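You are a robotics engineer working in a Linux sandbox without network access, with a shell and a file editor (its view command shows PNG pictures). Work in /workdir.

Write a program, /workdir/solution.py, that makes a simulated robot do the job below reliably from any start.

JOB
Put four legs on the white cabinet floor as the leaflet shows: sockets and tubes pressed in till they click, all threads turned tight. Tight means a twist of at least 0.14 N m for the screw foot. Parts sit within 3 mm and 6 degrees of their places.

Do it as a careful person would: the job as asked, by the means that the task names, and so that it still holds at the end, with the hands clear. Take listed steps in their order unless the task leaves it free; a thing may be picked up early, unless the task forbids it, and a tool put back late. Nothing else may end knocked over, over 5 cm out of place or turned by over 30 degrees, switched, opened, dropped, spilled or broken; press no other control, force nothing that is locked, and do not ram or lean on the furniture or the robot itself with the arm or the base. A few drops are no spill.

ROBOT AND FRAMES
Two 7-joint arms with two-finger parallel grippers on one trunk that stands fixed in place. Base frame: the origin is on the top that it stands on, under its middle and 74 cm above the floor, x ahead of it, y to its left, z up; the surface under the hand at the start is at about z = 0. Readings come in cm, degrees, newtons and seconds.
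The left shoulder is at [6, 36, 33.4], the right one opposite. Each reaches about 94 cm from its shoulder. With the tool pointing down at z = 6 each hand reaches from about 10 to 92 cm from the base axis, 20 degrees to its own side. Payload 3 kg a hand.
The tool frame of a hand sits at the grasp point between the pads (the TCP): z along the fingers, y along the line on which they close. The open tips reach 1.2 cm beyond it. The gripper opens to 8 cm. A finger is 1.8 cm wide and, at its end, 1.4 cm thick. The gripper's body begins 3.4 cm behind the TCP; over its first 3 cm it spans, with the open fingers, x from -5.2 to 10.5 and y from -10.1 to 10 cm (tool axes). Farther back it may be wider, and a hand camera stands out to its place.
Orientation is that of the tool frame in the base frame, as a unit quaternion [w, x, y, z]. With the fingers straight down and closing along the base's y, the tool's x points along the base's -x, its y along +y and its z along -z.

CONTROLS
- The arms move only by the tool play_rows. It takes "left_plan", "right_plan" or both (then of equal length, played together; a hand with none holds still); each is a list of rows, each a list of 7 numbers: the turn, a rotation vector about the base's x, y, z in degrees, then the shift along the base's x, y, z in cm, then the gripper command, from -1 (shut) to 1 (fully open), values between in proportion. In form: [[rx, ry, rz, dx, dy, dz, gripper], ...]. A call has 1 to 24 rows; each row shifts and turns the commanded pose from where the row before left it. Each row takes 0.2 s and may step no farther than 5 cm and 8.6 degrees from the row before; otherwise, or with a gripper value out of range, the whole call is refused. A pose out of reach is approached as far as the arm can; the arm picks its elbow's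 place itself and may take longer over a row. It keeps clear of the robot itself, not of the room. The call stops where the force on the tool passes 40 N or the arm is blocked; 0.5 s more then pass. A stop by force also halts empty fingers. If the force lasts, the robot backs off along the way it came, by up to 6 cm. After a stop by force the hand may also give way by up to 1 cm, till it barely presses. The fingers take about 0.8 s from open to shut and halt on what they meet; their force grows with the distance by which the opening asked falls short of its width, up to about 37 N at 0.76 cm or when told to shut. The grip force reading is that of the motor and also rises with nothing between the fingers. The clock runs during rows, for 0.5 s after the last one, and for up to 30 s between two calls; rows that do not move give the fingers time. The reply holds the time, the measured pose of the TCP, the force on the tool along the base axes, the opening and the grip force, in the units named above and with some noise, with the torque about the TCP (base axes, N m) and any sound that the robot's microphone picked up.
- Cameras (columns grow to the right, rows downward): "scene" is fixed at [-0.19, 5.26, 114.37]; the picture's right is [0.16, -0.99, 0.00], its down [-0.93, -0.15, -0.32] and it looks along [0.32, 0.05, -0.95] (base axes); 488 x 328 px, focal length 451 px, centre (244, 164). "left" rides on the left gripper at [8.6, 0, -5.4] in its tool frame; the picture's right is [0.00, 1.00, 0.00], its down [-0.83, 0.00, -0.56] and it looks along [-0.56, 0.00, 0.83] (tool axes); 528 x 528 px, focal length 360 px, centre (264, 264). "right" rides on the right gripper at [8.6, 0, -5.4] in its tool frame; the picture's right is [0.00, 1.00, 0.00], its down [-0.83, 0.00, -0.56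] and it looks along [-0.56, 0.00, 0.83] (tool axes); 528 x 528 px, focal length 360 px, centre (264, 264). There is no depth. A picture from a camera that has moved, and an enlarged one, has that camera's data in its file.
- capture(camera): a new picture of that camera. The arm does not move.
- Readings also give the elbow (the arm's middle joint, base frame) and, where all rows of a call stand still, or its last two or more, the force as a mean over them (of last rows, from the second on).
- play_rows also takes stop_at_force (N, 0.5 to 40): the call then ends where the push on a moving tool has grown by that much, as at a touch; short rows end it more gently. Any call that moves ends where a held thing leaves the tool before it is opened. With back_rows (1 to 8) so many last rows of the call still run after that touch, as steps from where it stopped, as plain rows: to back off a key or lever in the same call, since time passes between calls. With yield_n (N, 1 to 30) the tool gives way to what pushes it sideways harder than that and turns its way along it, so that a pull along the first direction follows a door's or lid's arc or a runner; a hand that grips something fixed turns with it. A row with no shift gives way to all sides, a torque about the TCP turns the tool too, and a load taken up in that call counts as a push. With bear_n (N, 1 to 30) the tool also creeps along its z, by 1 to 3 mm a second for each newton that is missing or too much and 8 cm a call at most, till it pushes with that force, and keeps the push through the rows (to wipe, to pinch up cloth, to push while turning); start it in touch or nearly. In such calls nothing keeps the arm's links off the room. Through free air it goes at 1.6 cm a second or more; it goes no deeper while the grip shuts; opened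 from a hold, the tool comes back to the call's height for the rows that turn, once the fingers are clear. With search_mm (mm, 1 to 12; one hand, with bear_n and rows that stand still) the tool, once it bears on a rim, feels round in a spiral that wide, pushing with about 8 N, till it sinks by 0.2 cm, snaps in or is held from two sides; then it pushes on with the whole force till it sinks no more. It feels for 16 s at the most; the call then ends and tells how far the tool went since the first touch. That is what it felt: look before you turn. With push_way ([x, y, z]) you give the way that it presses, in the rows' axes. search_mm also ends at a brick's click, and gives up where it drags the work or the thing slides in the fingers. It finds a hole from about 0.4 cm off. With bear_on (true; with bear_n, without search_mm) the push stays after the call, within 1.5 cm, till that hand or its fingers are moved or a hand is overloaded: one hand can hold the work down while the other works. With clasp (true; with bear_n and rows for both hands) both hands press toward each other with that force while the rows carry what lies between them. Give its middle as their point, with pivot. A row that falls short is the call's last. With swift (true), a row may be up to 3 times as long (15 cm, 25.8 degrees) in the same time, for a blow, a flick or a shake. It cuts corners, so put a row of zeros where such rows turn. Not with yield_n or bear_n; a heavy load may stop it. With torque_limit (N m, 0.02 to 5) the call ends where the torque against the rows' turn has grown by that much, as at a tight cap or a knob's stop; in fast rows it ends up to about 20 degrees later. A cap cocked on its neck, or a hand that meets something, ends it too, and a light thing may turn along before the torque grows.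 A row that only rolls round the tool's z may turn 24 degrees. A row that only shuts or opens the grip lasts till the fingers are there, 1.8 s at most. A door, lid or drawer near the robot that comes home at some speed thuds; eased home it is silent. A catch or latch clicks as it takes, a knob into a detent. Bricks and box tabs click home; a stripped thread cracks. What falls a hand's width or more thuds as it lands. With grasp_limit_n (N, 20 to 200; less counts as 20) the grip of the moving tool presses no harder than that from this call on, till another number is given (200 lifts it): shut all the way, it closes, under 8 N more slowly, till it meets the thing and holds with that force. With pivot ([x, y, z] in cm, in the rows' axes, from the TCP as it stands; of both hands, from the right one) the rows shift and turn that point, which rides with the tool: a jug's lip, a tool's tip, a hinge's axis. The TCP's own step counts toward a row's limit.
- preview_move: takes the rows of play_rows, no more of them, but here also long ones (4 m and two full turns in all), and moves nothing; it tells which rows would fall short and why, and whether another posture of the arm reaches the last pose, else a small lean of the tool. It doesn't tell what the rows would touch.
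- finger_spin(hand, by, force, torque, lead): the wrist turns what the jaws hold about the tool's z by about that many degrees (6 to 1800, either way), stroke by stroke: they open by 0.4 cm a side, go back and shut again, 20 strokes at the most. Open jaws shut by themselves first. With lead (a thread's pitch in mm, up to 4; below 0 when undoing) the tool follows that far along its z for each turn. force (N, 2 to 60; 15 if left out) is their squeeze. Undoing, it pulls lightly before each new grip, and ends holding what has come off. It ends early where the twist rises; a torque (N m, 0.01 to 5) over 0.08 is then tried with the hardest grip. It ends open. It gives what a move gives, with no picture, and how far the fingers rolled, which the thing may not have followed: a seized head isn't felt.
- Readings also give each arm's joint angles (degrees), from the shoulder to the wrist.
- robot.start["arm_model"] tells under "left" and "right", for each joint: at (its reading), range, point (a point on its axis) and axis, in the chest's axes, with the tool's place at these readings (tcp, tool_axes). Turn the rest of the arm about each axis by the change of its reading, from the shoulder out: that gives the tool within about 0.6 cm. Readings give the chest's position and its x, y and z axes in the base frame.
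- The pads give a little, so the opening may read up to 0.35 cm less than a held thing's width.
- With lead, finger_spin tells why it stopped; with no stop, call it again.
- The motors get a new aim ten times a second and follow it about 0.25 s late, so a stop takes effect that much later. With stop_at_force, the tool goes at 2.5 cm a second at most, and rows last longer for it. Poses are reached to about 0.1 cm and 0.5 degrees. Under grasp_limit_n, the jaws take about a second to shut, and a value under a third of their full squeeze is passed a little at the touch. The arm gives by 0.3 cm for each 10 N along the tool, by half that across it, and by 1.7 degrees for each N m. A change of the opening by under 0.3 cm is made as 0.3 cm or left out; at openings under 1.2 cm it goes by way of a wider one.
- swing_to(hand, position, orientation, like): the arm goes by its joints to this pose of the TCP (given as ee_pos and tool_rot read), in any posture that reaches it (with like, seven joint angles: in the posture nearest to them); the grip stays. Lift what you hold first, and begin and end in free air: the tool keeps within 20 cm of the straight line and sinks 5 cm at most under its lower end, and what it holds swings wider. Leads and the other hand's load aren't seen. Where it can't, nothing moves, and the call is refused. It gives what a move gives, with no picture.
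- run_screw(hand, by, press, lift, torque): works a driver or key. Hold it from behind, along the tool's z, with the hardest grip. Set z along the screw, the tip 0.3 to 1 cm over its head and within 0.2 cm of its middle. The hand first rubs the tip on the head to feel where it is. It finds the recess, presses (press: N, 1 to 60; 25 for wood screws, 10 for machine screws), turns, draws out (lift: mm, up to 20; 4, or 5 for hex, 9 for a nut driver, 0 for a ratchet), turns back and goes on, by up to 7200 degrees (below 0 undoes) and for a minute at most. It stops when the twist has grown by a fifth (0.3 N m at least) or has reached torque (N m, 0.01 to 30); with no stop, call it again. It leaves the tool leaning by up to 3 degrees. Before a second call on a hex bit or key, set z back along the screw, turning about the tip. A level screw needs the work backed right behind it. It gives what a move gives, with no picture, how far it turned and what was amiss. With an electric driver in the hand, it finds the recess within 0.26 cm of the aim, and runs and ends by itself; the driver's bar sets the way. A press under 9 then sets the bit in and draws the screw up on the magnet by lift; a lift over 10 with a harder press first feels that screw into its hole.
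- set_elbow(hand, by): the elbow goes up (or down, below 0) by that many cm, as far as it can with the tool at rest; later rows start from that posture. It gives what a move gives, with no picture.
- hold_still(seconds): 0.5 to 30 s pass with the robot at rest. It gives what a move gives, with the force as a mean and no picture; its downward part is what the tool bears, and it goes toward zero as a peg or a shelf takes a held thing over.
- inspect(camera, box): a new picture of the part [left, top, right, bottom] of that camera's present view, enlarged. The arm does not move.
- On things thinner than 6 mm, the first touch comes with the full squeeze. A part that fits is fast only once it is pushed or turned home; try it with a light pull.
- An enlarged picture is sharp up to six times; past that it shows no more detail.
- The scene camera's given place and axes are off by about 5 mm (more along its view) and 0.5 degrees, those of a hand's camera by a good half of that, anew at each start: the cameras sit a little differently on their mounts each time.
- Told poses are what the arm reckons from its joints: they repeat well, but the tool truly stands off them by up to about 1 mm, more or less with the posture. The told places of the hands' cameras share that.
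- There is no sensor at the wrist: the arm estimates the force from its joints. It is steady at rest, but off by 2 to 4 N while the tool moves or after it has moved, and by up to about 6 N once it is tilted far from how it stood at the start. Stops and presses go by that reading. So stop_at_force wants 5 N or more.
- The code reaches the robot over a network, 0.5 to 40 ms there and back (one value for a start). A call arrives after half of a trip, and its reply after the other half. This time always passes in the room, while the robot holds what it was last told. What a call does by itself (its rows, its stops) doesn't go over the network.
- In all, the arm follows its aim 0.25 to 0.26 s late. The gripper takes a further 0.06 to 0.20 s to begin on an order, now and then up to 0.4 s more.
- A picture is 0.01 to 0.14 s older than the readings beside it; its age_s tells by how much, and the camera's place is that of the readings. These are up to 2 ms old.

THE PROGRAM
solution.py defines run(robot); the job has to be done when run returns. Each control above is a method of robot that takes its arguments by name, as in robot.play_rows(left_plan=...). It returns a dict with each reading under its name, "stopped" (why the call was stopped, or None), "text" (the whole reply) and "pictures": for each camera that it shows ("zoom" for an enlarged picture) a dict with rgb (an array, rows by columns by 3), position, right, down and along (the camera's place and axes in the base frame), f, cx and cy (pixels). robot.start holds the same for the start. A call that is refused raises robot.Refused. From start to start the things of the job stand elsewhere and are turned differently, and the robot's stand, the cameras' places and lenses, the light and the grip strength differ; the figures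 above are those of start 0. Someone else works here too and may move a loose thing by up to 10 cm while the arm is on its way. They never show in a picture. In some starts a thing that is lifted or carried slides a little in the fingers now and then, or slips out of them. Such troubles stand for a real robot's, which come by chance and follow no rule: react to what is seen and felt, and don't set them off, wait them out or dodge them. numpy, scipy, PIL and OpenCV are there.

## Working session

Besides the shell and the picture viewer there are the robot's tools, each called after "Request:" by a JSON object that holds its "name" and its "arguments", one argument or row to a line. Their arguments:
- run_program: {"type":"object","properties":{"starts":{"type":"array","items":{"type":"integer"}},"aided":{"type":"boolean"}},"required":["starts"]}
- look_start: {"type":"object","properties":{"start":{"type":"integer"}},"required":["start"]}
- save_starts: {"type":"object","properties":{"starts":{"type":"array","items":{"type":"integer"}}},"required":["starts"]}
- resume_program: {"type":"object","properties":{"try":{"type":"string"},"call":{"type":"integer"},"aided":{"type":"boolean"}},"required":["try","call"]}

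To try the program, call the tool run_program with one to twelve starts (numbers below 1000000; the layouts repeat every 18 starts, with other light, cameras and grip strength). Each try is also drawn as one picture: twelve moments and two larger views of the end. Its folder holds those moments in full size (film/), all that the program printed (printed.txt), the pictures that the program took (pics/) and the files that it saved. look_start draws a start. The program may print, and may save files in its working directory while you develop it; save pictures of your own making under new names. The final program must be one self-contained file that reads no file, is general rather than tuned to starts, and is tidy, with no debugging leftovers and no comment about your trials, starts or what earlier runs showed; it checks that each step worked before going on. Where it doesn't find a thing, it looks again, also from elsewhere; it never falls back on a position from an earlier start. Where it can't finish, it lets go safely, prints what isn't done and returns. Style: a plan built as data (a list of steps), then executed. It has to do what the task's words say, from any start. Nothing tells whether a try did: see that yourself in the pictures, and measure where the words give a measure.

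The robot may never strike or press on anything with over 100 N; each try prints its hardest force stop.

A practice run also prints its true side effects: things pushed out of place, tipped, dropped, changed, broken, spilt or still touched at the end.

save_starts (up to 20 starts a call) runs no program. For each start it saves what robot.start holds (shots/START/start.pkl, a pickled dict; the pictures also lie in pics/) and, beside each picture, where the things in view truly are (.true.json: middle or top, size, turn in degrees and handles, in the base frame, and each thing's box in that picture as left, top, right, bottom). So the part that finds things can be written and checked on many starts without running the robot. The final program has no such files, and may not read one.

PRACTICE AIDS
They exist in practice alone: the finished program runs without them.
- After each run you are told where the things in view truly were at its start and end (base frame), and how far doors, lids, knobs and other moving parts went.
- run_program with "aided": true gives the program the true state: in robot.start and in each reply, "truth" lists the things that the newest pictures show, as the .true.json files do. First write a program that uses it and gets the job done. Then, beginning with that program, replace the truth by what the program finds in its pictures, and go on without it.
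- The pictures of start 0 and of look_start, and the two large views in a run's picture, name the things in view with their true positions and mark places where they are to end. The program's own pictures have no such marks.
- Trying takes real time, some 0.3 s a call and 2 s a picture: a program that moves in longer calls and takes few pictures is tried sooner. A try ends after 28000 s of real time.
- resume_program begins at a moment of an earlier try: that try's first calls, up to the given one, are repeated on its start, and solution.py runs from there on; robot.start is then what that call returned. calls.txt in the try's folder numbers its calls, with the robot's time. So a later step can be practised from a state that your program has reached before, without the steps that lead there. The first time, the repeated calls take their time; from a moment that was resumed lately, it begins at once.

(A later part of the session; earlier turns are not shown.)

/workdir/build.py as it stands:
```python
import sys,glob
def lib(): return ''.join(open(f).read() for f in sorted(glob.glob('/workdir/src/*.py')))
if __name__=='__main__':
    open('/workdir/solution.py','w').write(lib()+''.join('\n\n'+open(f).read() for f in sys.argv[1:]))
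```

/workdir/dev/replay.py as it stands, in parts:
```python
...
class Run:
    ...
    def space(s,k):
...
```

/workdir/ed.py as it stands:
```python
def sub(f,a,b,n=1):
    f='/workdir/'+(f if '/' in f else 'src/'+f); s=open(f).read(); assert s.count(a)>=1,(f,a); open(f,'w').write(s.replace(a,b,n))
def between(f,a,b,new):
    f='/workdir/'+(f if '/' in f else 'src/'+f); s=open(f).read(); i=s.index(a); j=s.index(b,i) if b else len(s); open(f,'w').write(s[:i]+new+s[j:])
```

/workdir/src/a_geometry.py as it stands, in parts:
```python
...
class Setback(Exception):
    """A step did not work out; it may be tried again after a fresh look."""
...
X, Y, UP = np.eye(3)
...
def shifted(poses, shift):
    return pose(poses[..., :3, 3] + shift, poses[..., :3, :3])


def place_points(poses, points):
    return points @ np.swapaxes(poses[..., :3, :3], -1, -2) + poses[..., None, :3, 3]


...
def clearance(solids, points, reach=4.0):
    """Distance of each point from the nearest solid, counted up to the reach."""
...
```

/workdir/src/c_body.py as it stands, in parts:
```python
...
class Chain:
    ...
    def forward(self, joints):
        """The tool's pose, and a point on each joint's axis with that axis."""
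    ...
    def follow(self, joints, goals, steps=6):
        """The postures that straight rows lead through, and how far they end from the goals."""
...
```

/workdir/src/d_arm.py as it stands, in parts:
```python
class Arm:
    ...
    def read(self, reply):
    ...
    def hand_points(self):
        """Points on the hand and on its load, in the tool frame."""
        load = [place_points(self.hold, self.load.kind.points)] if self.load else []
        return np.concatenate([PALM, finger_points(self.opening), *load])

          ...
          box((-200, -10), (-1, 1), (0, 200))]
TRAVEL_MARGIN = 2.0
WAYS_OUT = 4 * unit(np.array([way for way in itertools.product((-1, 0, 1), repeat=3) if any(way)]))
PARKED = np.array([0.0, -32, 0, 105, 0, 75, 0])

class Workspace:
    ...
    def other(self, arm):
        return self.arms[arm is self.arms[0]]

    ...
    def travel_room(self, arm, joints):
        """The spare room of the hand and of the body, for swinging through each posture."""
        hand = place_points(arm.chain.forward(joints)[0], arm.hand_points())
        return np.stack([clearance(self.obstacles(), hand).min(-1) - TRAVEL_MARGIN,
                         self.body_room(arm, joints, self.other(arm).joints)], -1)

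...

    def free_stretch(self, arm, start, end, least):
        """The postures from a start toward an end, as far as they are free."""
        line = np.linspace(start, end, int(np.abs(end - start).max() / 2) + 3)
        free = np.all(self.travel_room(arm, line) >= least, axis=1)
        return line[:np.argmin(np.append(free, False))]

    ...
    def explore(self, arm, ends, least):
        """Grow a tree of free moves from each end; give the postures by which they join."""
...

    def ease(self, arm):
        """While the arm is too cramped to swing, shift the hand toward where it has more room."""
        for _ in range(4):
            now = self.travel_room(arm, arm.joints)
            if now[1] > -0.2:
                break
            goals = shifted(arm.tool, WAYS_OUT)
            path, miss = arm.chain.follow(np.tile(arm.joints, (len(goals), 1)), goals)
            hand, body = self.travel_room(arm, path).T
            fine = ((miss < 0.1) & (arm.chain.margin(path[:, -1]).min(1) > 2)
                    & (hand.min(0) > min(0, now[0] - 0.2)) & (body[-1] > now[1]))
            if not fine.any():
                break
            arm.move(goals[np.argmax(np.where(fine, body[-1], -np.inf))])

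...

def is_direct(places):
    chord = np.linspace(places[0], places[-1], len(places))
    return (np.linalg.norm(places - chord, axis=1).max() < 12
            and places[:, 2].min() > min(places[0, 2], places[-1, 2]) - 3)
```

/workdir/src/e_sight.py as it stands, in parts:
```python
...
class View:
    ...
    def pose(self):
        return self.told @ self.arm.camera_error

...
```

```bash
cd /workdir && export OMP_NUM_THREADS=1 && cat > t.py <<'E'
exec(open('dev/replay.py').read())
for name,k,end,g in (('032_start136',110,(63.33,-40.8,6.7),(3.1,-60)),('027_start16',96,(60.35,44.92,7.01),(-1,-90))):
    r=Run(name); w=r.space(k); a=w.arms[r.views[k]['arm']=='right']; w2=r.space(k+1); b=w2.arms[r.views[k]['arm']=='right']
    goal=pose(end,a.tool[:3,:3]); q=a.chain.follow(a.joints[None],goal[None])[0][0,-1]
    w.parts=w2.parts; a.joints=q; a.tool=goal; a.opening=0.0
    way=w.route(a,b.joints); line=np.concatenate([np.linspace(s,e,30) for s,e in zip([q,*way],way)])
    print(name,'room at start',w.travel_room(a,q),'hops',len(way),'least gap to leaflet',clearance(w.leaflet,place_points(a.chain.forward(line)[0],a.hand_points())).min().round(1))
E
echo before; python t.py; python - <<'E'
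from ed import *
between('d_arm.py',"    def free_stretch(self","    def ease(self",'''    def explore(self, arm, ends, is_free):
        """Grow a tree of free moves from each end; give the postures by which they join."""
        trees = [[[end]] for end in ends]
        for attempt in range(1200):
            trees.reverse()
            target = ends[attempt // 2 % 2] + self.random.normal(size=7) * (25 + attempt / 10)
            target = np.clip(target, arm.chain.low + 5, arm.chain.high - 5)
            branches = []
            for tree in trees:
                nearest = tree[np.argmin(cdist([target], [branch[-1] for branch in tree]))]
                stretch = free_stretch(nearest[-1], target, is_free)
                if len(stretch) < 3:
                    break
                if branches and np.array_equal(stretch[-1], target):
                    return np.array(branches[0][1:] + nearest[1:])
                target = stretch[min(len(stretch) - 2, 20)]
                tree.append(nearest + [target])
                branches.append(tree[-1])
        return np.zeros((0, 7))

    def route(self, arm, goal):
        """Postures that lead to the goal: straight, over the top, or wherever there is a way."""
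        chain, ends = arm.chain, np.array([arm.joints, goal])
        tools, room = chain.forward(ends)[0], self.travel_room(arm, ends)

        def is_free(joints, leeway=0.2):
            """Close to an end that is cramped itself, less room than the margin will do."""
            away = cdist(chain.forward(joints)[0][:, :3, 3], tools[:, :3, 3])
            nearness = np.maximum(0, 1 - away[..., None] / CRAMPED_STRETCH)
            least = (np.minimum(0, room - leeway) * nearness).min(1)
            return np.all(self.travel_room(arm, joints) >= least, axis=1)

        raised = [chain.follow(ends, shifted(tools, rise * UP))[0][:, -1] for rise in (6, 14, 26)]
        nodes = np.clip(np.vstack(raised + arm.trail[-8:]), chain.low + 5, chain.high - 5)
        nodes = np.concatenate([ends, nodes[is_free(nodes)]])
        for _ in range(3):
            way = shortest_way(chain, nodes, is_free)
            if way is not None:
                return way
            more = self.explore(arm, ends, functools.partial(is_free, leeway=0.05))
            nodes = np.concatenate([nodes, more])
        arm.refused.append(goal)
        raise Setback(f'no free way was found for the {arm.name} arm')

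''')
sub('d_arm.py',"TRAVEL_MARGIN = 2.0\n","TRAVEL_MARGIN = 2.0\nCRAMPED_STRETCH = np.array([14.0, 150.0])   # within it the hand, and the body, regain the margin\n")
sub('d_arm.py',"def is_direct(places):",'''def free_stretch(start, end, is_free):
    """The postures from a start toward an end, as far as they are free."""
    line = np.linspace(start, end, int(np.abs(end - start).max() / 2) + 3)
    return line[:np.argmin(np.append(is_free(line), False))]


def shortest_way(chain, nodes, is_free):
    """The shortest free path from the first posture to the second by way of the others."""
    places = chain.forward(nodes)[0][:, :3, 3]
    lengths, free = cdist(nodes, nodes) + 2 * cdist(places, places) + 25, set()
    while True:
        distance, before = dijkstra(lengths, indices=0, return_predecessors=True)
        if np.isinf(distance[1]):
            return None
        path = [1]
        while path[0]:
            path.insert(0, before[path[0]])
        for a, b in set(zip(path, path[1:])) - free:
            if not np.array_equal(free_stretch(nodes[a], nodes[b], is_free)[-1:], nodes[[b]]):
                lengths[a, b] = lengths[b, a] = 0
                break
            free.add((a, b))
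        else:
            return nodes[path[1:]]


def is_direct(places):''')
E
echo after; python t.py; (python t_dry.py 0 1 2 3 > a.txt 2>&1 &) ; timeout 550 python t_dry.py 5 4 6 7 > b.txt 2>&1; grep -h "hops\|SETBACK\|FAIL\|Error" a.txt b.txt
```

```text
before
032_start136 room at start [-3.7  2.5] hops 1 least gap to leaflet -0.1
027_start16 room at start [-3.57  2.5 ] hops 1 least gap to leaflet -0.0
after
032_start136 room at start [-3.7  2.5] hops 2 least gap to leaflet 4.0
027_start16 room at start [-3.57  2.5 ] hops 2 least gap to leaflet 3.9
    {'hops': 137, 'ease': 0, 'views': 12, 'cost': np.float64(73.1), 'screw': 'llrl'} 48s
    {'hops': 119, 'ease': 0, 'views': 12, 'cost': np.float64(49.8), 'screw': 'rllr'} 44s
    {'hops': 127, 'ease': 0, 'views': 12, 'cost': np.float64(38.4), 'screw': 'llrl'} 50s
    {'hops': 133, 'ease': 0, 'views': 12, 'cost': np.float64(49.0), 'screw': 'llrl'} 36s
    {'hops': 161, 'ease': 0, 'views': 12, 'cost': np.float64(72.2), 'screw': 'rlrr'} 70s
    {'hops': 125, 'ease': 0, 'views': 12, 'cost': np.float64(44.1), 'screw': 'llrl'} 45s
    {'hops': 119, 'ease': 0, 'views': 12, 'cost': np.float64(40.0), 'screw': 'rlll'} 55s
    {'hops': 124, 'ease': 0, 'views': 12, 'cost': np.float64(42.0), 'screw': 'rllr'} 39s
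```

```bash
cd /workdir && export OMP_NUM_THREADS=1 && cat > t_moves.py <<'E'
"""t_moves.py PREFIX : parts that turn up at a new place without having been put there"""
exec(open('dev/replay.py').read())
for p in sorted(glob.glob('runs/%s_*'%sys.argv[1])):
    r=Run(p.split('/')[-1]); known=[]; first=next(k for k,v in enumerate(r.views) if v['state']['parts']); put=[]; other={}
    for k,v in enumerate(r.views):
        a=v['state']['arms'][v['arm']=='right']
        for t in v['truth']:
            c=np.array(t['centre']); kind=t['name'].split()[-1]
            if kind not in('socket','tube','foot'):
                s=other.setdefault(t['name'],c)
                if np.abs(c-s).max()>0.25: print(p[5:],k,v['t'],t['name'],s,c); other[t['name']]=c
                continue
            if any(q==kind and np.linalg.norm(c-d)<0.6 for q,d in known): continue
            near=min([(np.linalg.norm(c-d),d.tolist()) for q,d in known if q==kind],default=(0,0))
            known.append((kind,c)); held=a['load'] is not None and np.linalg.norm(c-a['tool'][:3,3])<8
            if k<first or held or any(np.linalg.norm(c-d)<3.5 for d in put): continue
            print(p[5:],k,v['t'],v['by'],kind,c,t['tilt'],'nearest earlier %.1f'%near[0],near[1])
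        put+=[(T@H)[:3,3] for T,H in v.get('letgo',[])]
E
python t_moves.py 032
```

```text
032_start126 22 117.8 look_at_load tube [39.7 40.5  3.2] 90 nearest earlier 0.7 [39.7, 41.2, 3.2]
032_start128 61 579.9 view_from tube [21.1 52.5  1.7] 90 nearest earlier 5.4 [16.7, 49.4, 1.7]
032_start130 34 242.1 look_closely tube [ 34.  -16.    3.2] 90 nearest earlier 6.3 [33.9, -10.2, 5.6]
032_start134 83 982.3 reach_for foot [ 43.8 -28.3   3.4] 63 nearest earlier 6.2 [49.9, -29.6, 3.8]
032_start136 68 512.0 view_from tube [ 43.2 -38.7   3.2] 90 nearest earlier 5.5 [48.5, -40.3, 3.2]
032_start136 83 589.5 look_at_load foot [ 41.9 -40.6   2.6] 90 nearest earlier 2.9 [39.5, -39.5, 3.8]
032_start136 111 779.2 view_from tube [ 59.7 -54.6   1.7] 90 nearest earlier 13.8 [59.9, -40.8, 1.7]
032_start136 111 779.2 leg leaflet [63.7 -0.4 13.3] [63.1  0.8 13.3]
032_start137 22 113.2 look_at_load tube [ 2.7 -6.2  1.7] 90 nearest earlier 22.0 [19.6, -20.2, 3.2]
032_start137 70 514.0 view_from tube [ 49.4 -49.2   1.7] 90 nearest earlier 1.3 [50.3, -48.2, 1.7]
032_start137 122 840.8 view_from tube [ 0.  -8.7  1.7] 90 nearest earlier 3.7 [2.7, -6.2, 1.7]
```

```bash
cd /workdir && rm -rf src_pretidy && cp -r src src_pretidy && awk 'length>100{print FILENAME":"FNR": "$0}' src/*.py | sed 's/^src\///' ; python build.py; python - <<'E'
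import ast,collections,re
s=open('solution.py').read(); t=ast.parse(s)
use=collections.Counter(n.id for n in ast.walk(t) if isinstance(n,ast.Name) and isinstance(n.ctx,ast.Load))+collections.Counter(n.attr for n in ast.walk(t) if isinstance(n,ast.Attribute) and isinstance(n.ctx,ast.Load))
for n in ast.walk(t):
    if isinstance(n,(ast.FunctionDef,ast.ClassDef)) and not use[n.name] and not n.name.startswith('__'): print('unused def',n.name)
    if isinstance(n,ast.Name) and isinstance(n.ctx,ast.Store) and not use[n.id] and n.id!='_': print('unused name',n.id,n.lineno)
    if isinstance(n,ast.Attribute) and isinstance(n.ctx,ast.Store) and not use[n.attr]: print('unused attr',n.attr)
    if isinstance(n,ast.alias) and not use[n.asname or n.name]: print('unused import',n.name)
    if isinstance(n,ast.FunctionDef):
        loads={m.id for m in ast.walk(n) if isinstance(m,ast.Name) and isinstance(m.ctx,ast.Load)}
        for m in ast.walk(n):
            if isinstance(m,ast.Name) and isinstance(m.ctx,ast.Store) and m.id not in loads and m.id!='_': print('unused local',n.name,m.id)
        for a in n.args.args:
            if a.arg not in loads and a.arg!='self': print('unused arg',n.name,a.arg)
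print([m.start() and s[:m.start()].count('\n') for m in re.finditer('\n\n\n\n',s)])
E
```

```text
a_geometry.py:142:         return place_points(self.pose, np.concatenate([ring + UP * self.half, ring - UP * self.half]))
b_kit.py:31:         self.edges += [edges_of(cylinder(radius, (z - 0.01, z)))[:, -1:] for radius, z in self.mouths]
b_kit.py:45:     return box((-1.1, 1.1), (-0.15, 0.15), (-0.4, 0.4)).moved(pose(rotation=turn(UP, angle)) @ slope)
b_kit.py:61:             mouths=[(2.0, 2.26)], grips=[(5.1, 0, 1.5, 0), (2.0, 0, -0.7, 0.3), (2.0, 0, -1.4, 0.8)],
b_kit.py:81:            for x, length, width, top in ((-5.7, 9, 4.2, -0.5), (4.3, 4.6, 4.6, -0.6), (13, 4.2, 4.2, 0.2))
c_body.py:37:     finger = np.concatenate([FINGERTIP, FINGER_SHANK]) + np.multiply.outer(opening, Y / 2)[..., None, :]
c_body.py:111:                 np.arctan2(-wrist[:, 2, 0], wrist[:, 2, 2]), np.zeros(len(arm))], 1)) * self.axes.sum(1)
c_body.py:130:             to_go = difference(tool, pose(start[:, :3, 3] + share * shift, turned @ start[:, :3, :3]))
c_body.py:136:         return np.stack(path, 1), np.linalg.norm(difference(self.forward(joints)[0], goals)[0], axis=1)
c_body.py:155:         centres = np.concatenate([np.linspace(a, b, count, axis=-2) for a, b, _, count in links], -2)
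d_arm.py:193:         """A cost for postures near a joint's end, stretched, bent back, wrung or with a low elbow."""
e_sight.py:36:         local = np.concatenate([(pixels - self.centre) / self.focal, np.ones_like(pixels[..., :1])], -1)
e_sight.py:57:         return (in_line & nearer).any(1) | hidden(points, self.eye, [*self.fingers, *self.bases, *solids])
e_sight.py:84:         self.filling = np.where((light < 0.33) & (red - green < 0.12), closed * self.telling, self.rating)
e_sight.py:94:         gaps = np.linalg.norm(aside, axis=1) - np.linalg.norm([solid.half for solid in solids], axis=1)
e_sight.py:105:     return values.reshape(-1, *image.shape[2:])[:len(flat)].reshape(pixels.shape[:-1] + image.shape[2:])
e_sight.py:119:     grid = level_grid(view.eye[0] + np.array([-40, 40]), view.eye[1] + np.array([-40, 40]), FLOOR_HEIGHT, 0.2)
e_sight.py:128:         rotation = frame_from(np.cross(spots[second] - spots[first], UP), spots[second] - spots[first])
e_sight.py:149:             plain = 0.7 < area * 0.05 ** 2 / (np.pi * HOLE_RADIUS ** 2) < 1.9 and abs(width - height) < 4
e_sight.py:172:         result = least_squares(lambda values: np.append(misfit(values)[1] / 0.6, values[3:] / doubt),
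e_sight.py:197:     blues = [np.where(view.telling > 0.5, np.log(view.colours[..., 2] + 0.05), np.nan) for view in views]
e_sight.py:200:         x, y, yaw = (grid.ravel() for grid in np.meshgrid(*[np.arange(-n, n + 1) * step for n in counts]))
e_sight.py:204:             inside, outside = (sample(blue, view.project(place_points(tried, border + way * outward)), np.nan)
e_sight.py:220:         total, count = (np.compress(along, values, 1 - axis).sum(1 - axis) for values in (rating, telling))
f_parts.py:21:         for first in np.flatnonzero(facing[0] * np.roll(facing[0], -1) < 0) if len(points) > 2 else ():
f_parts.py:48:         self.lengths = EDGE_SPACING * np.linalg.norm(np.cross(along, unit(points - eye)), axis=1)[seen]
f_parts.py:77:         found = offsets[best] + pixel / 4 * np.clip((after - before) / (2 * top - before - after + 1e-6), -1, 1)
f_parts.py:80:         plain = np.clip(top / 0.1 - 0.15, 0, 1) * peaks[rows, best - 1] * np.where(self.outer, 1, 0.5)
f_parts.py:125:         weights = outline.scale * outline.lengths * (1 - 0.7 * outline.outer * (by_colour - telling))
f_parts.py:135:     bulk = place_points(part.pose, np.concatenate([solid.rims(1.0) for solid in part.kind.solids[:2]]))
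f_parts.py:136:     return max(clearance([TABLE, *furniture], points).min(), -clearance([TABLE, *furniture[:2]], bulk).min())
f_parts.py:194:     surely = np.select([count > 4.5, count > 2.5], [lowest[1:].mean(0), lowest[:2].mean(0)], lowest[0])
f_parts.py:201:     plan = level_grid(xs + np.array([-rim, rim]), ys + np.array([-rim, rim]), 0, VOXEL).astype(np.float32)
f_parts.py:212:         scores = np.array([filled.ravel()[(seeds @ strides)[:, None, None] + shape @ strides].mean(2)
f_parts.py:217:                 shape, seed = np.unravel_index(np.argmax(scores * np.outer(tilts == tilt, near)), scores.shape)
f_parts.py:224:         rival > score + 0.35 and np.linalg.norm(other.middle - part.middle) < 3.5 for rival, other in found)]
f_parts.py:240:     return min(clearance(other.solids(), cores[0]).min(), clearance(part.solids(), cores[1]).min()) < 0
f_parts.py:253:     rough = [guess for guess in guesses(views, kinds, xs, ys) + [Part(part.kind, part.pose) for part in expected]
f_parts.py:258:         other.quality > part.quality + 0.3 and np.linalg.norm(other.middle - part.middle) < 3 for other in rough)]
g_grasps.py:57:     return np.where(room > LEAST_ROOM, 6 * (AMPLE_ROOM - room) ** 2 + slant_cost(tools[:, :3, 2]), np.inf)
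g_grasps.py:83:             found.append((tool, np.linalg.inv(tools[0] if kind.round else tool), width, cost + extra,
g_grasps.py:114:              + np.linalg.norm(spots - part.middle, axis=1) / 80 + space.random.random(len(spots)) / 3)
g_grasps.py:152:     found = space.best_posture(arm, above[free], costs[free], [tools[free], backed_off(tools[free], STAND_OFF)])
g_grasps.py:165:                     slant_cost(tools[..., :3, 2]) + costs[order, None], np.inf).min(0, initial=np.inf)
g_grasps.py:181:     which, skew, spare = (grid.ravel() for grid in np.meshgrid(np.flatnonzero(usable), skews, [2.2, 1.0]))
g_grasps.py:184:     openings = np.minimum((widths[which] + 1.8 * np.abs(np.sin(np.radians(skew)))) / np.cos(np.radians(skew)) + spare, 8)
g_grasps.py:185:     total = costs[which] + onward[which] + np.abs(skew) / 10 + approach_cost(space.obstacles(), tools, openings)
g_grasps.py:188:     lifted = hand_room(space.obstacles(but=part), shifted(tools[free], LIFT / 2 * UP), widths[which[free]])
g_grasps.py:231:         np.argsort(costs)[:10], (-2.5, 0, 2.5), (1.7, 2.6, 3.4), SPINS[::2], (-20.0, 0, 25, 45, 60)))
g_grasps.py:239:     tools, strokes, total = tools[meets], SHOVE * ways[meets], (costs[which] + np.abs(aside) / 2)[meets]
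g_grasps.py:243:         total[free] += approach_cost(space.obstacles(but=part), shifted(tools, share * strokes)[free], 0.0) / 4
h_looking.py:35:     reached = space.aim_camera(arm, eye + 4 * ROUND_ABOUT, target, 1.5 * ROUND_ABOUT.any(1), **options)
h_looking.py:144:     found = find_parts(views, KINDS, *part.middle[:2, None] + [-3, 3], space.furniture, others, [part])
h_looking.py:164:     for along, across, pivot, spin in itertools.product(*[(0, -0.9, 0.9)] * 2, (0.0, -14, 14), spins):
i_skills.py:260:             'finger_spin', hand=arm.name, by=540, lead=10 * THREAD_PITCH, torque=TIGHTENING_TORQUE)['text']
j_plan.py:51:     *(Step(f'press in the {name} socket', fit_part, (SOCKET, leg, press_home)) for name, leg in LEGS.items()),
j_plan.py:52:     *(Step(f'press in the {name} tube', fit_part, (TUBE, leg, press_home)) for name, leg in LEGS.items()),
j_plan.py:53:     *(Step(f'screw in the {name} foot', fit_part, (FOOT, leg, screw_tight)) for name, leg in LEGS.items()),
j_plan.py:83:     print(f'Not done: {"; ".join(not_done)}.' if not_done else 'All four legs are fitted and tight.')
unused def run
unused attr force
[178]
```

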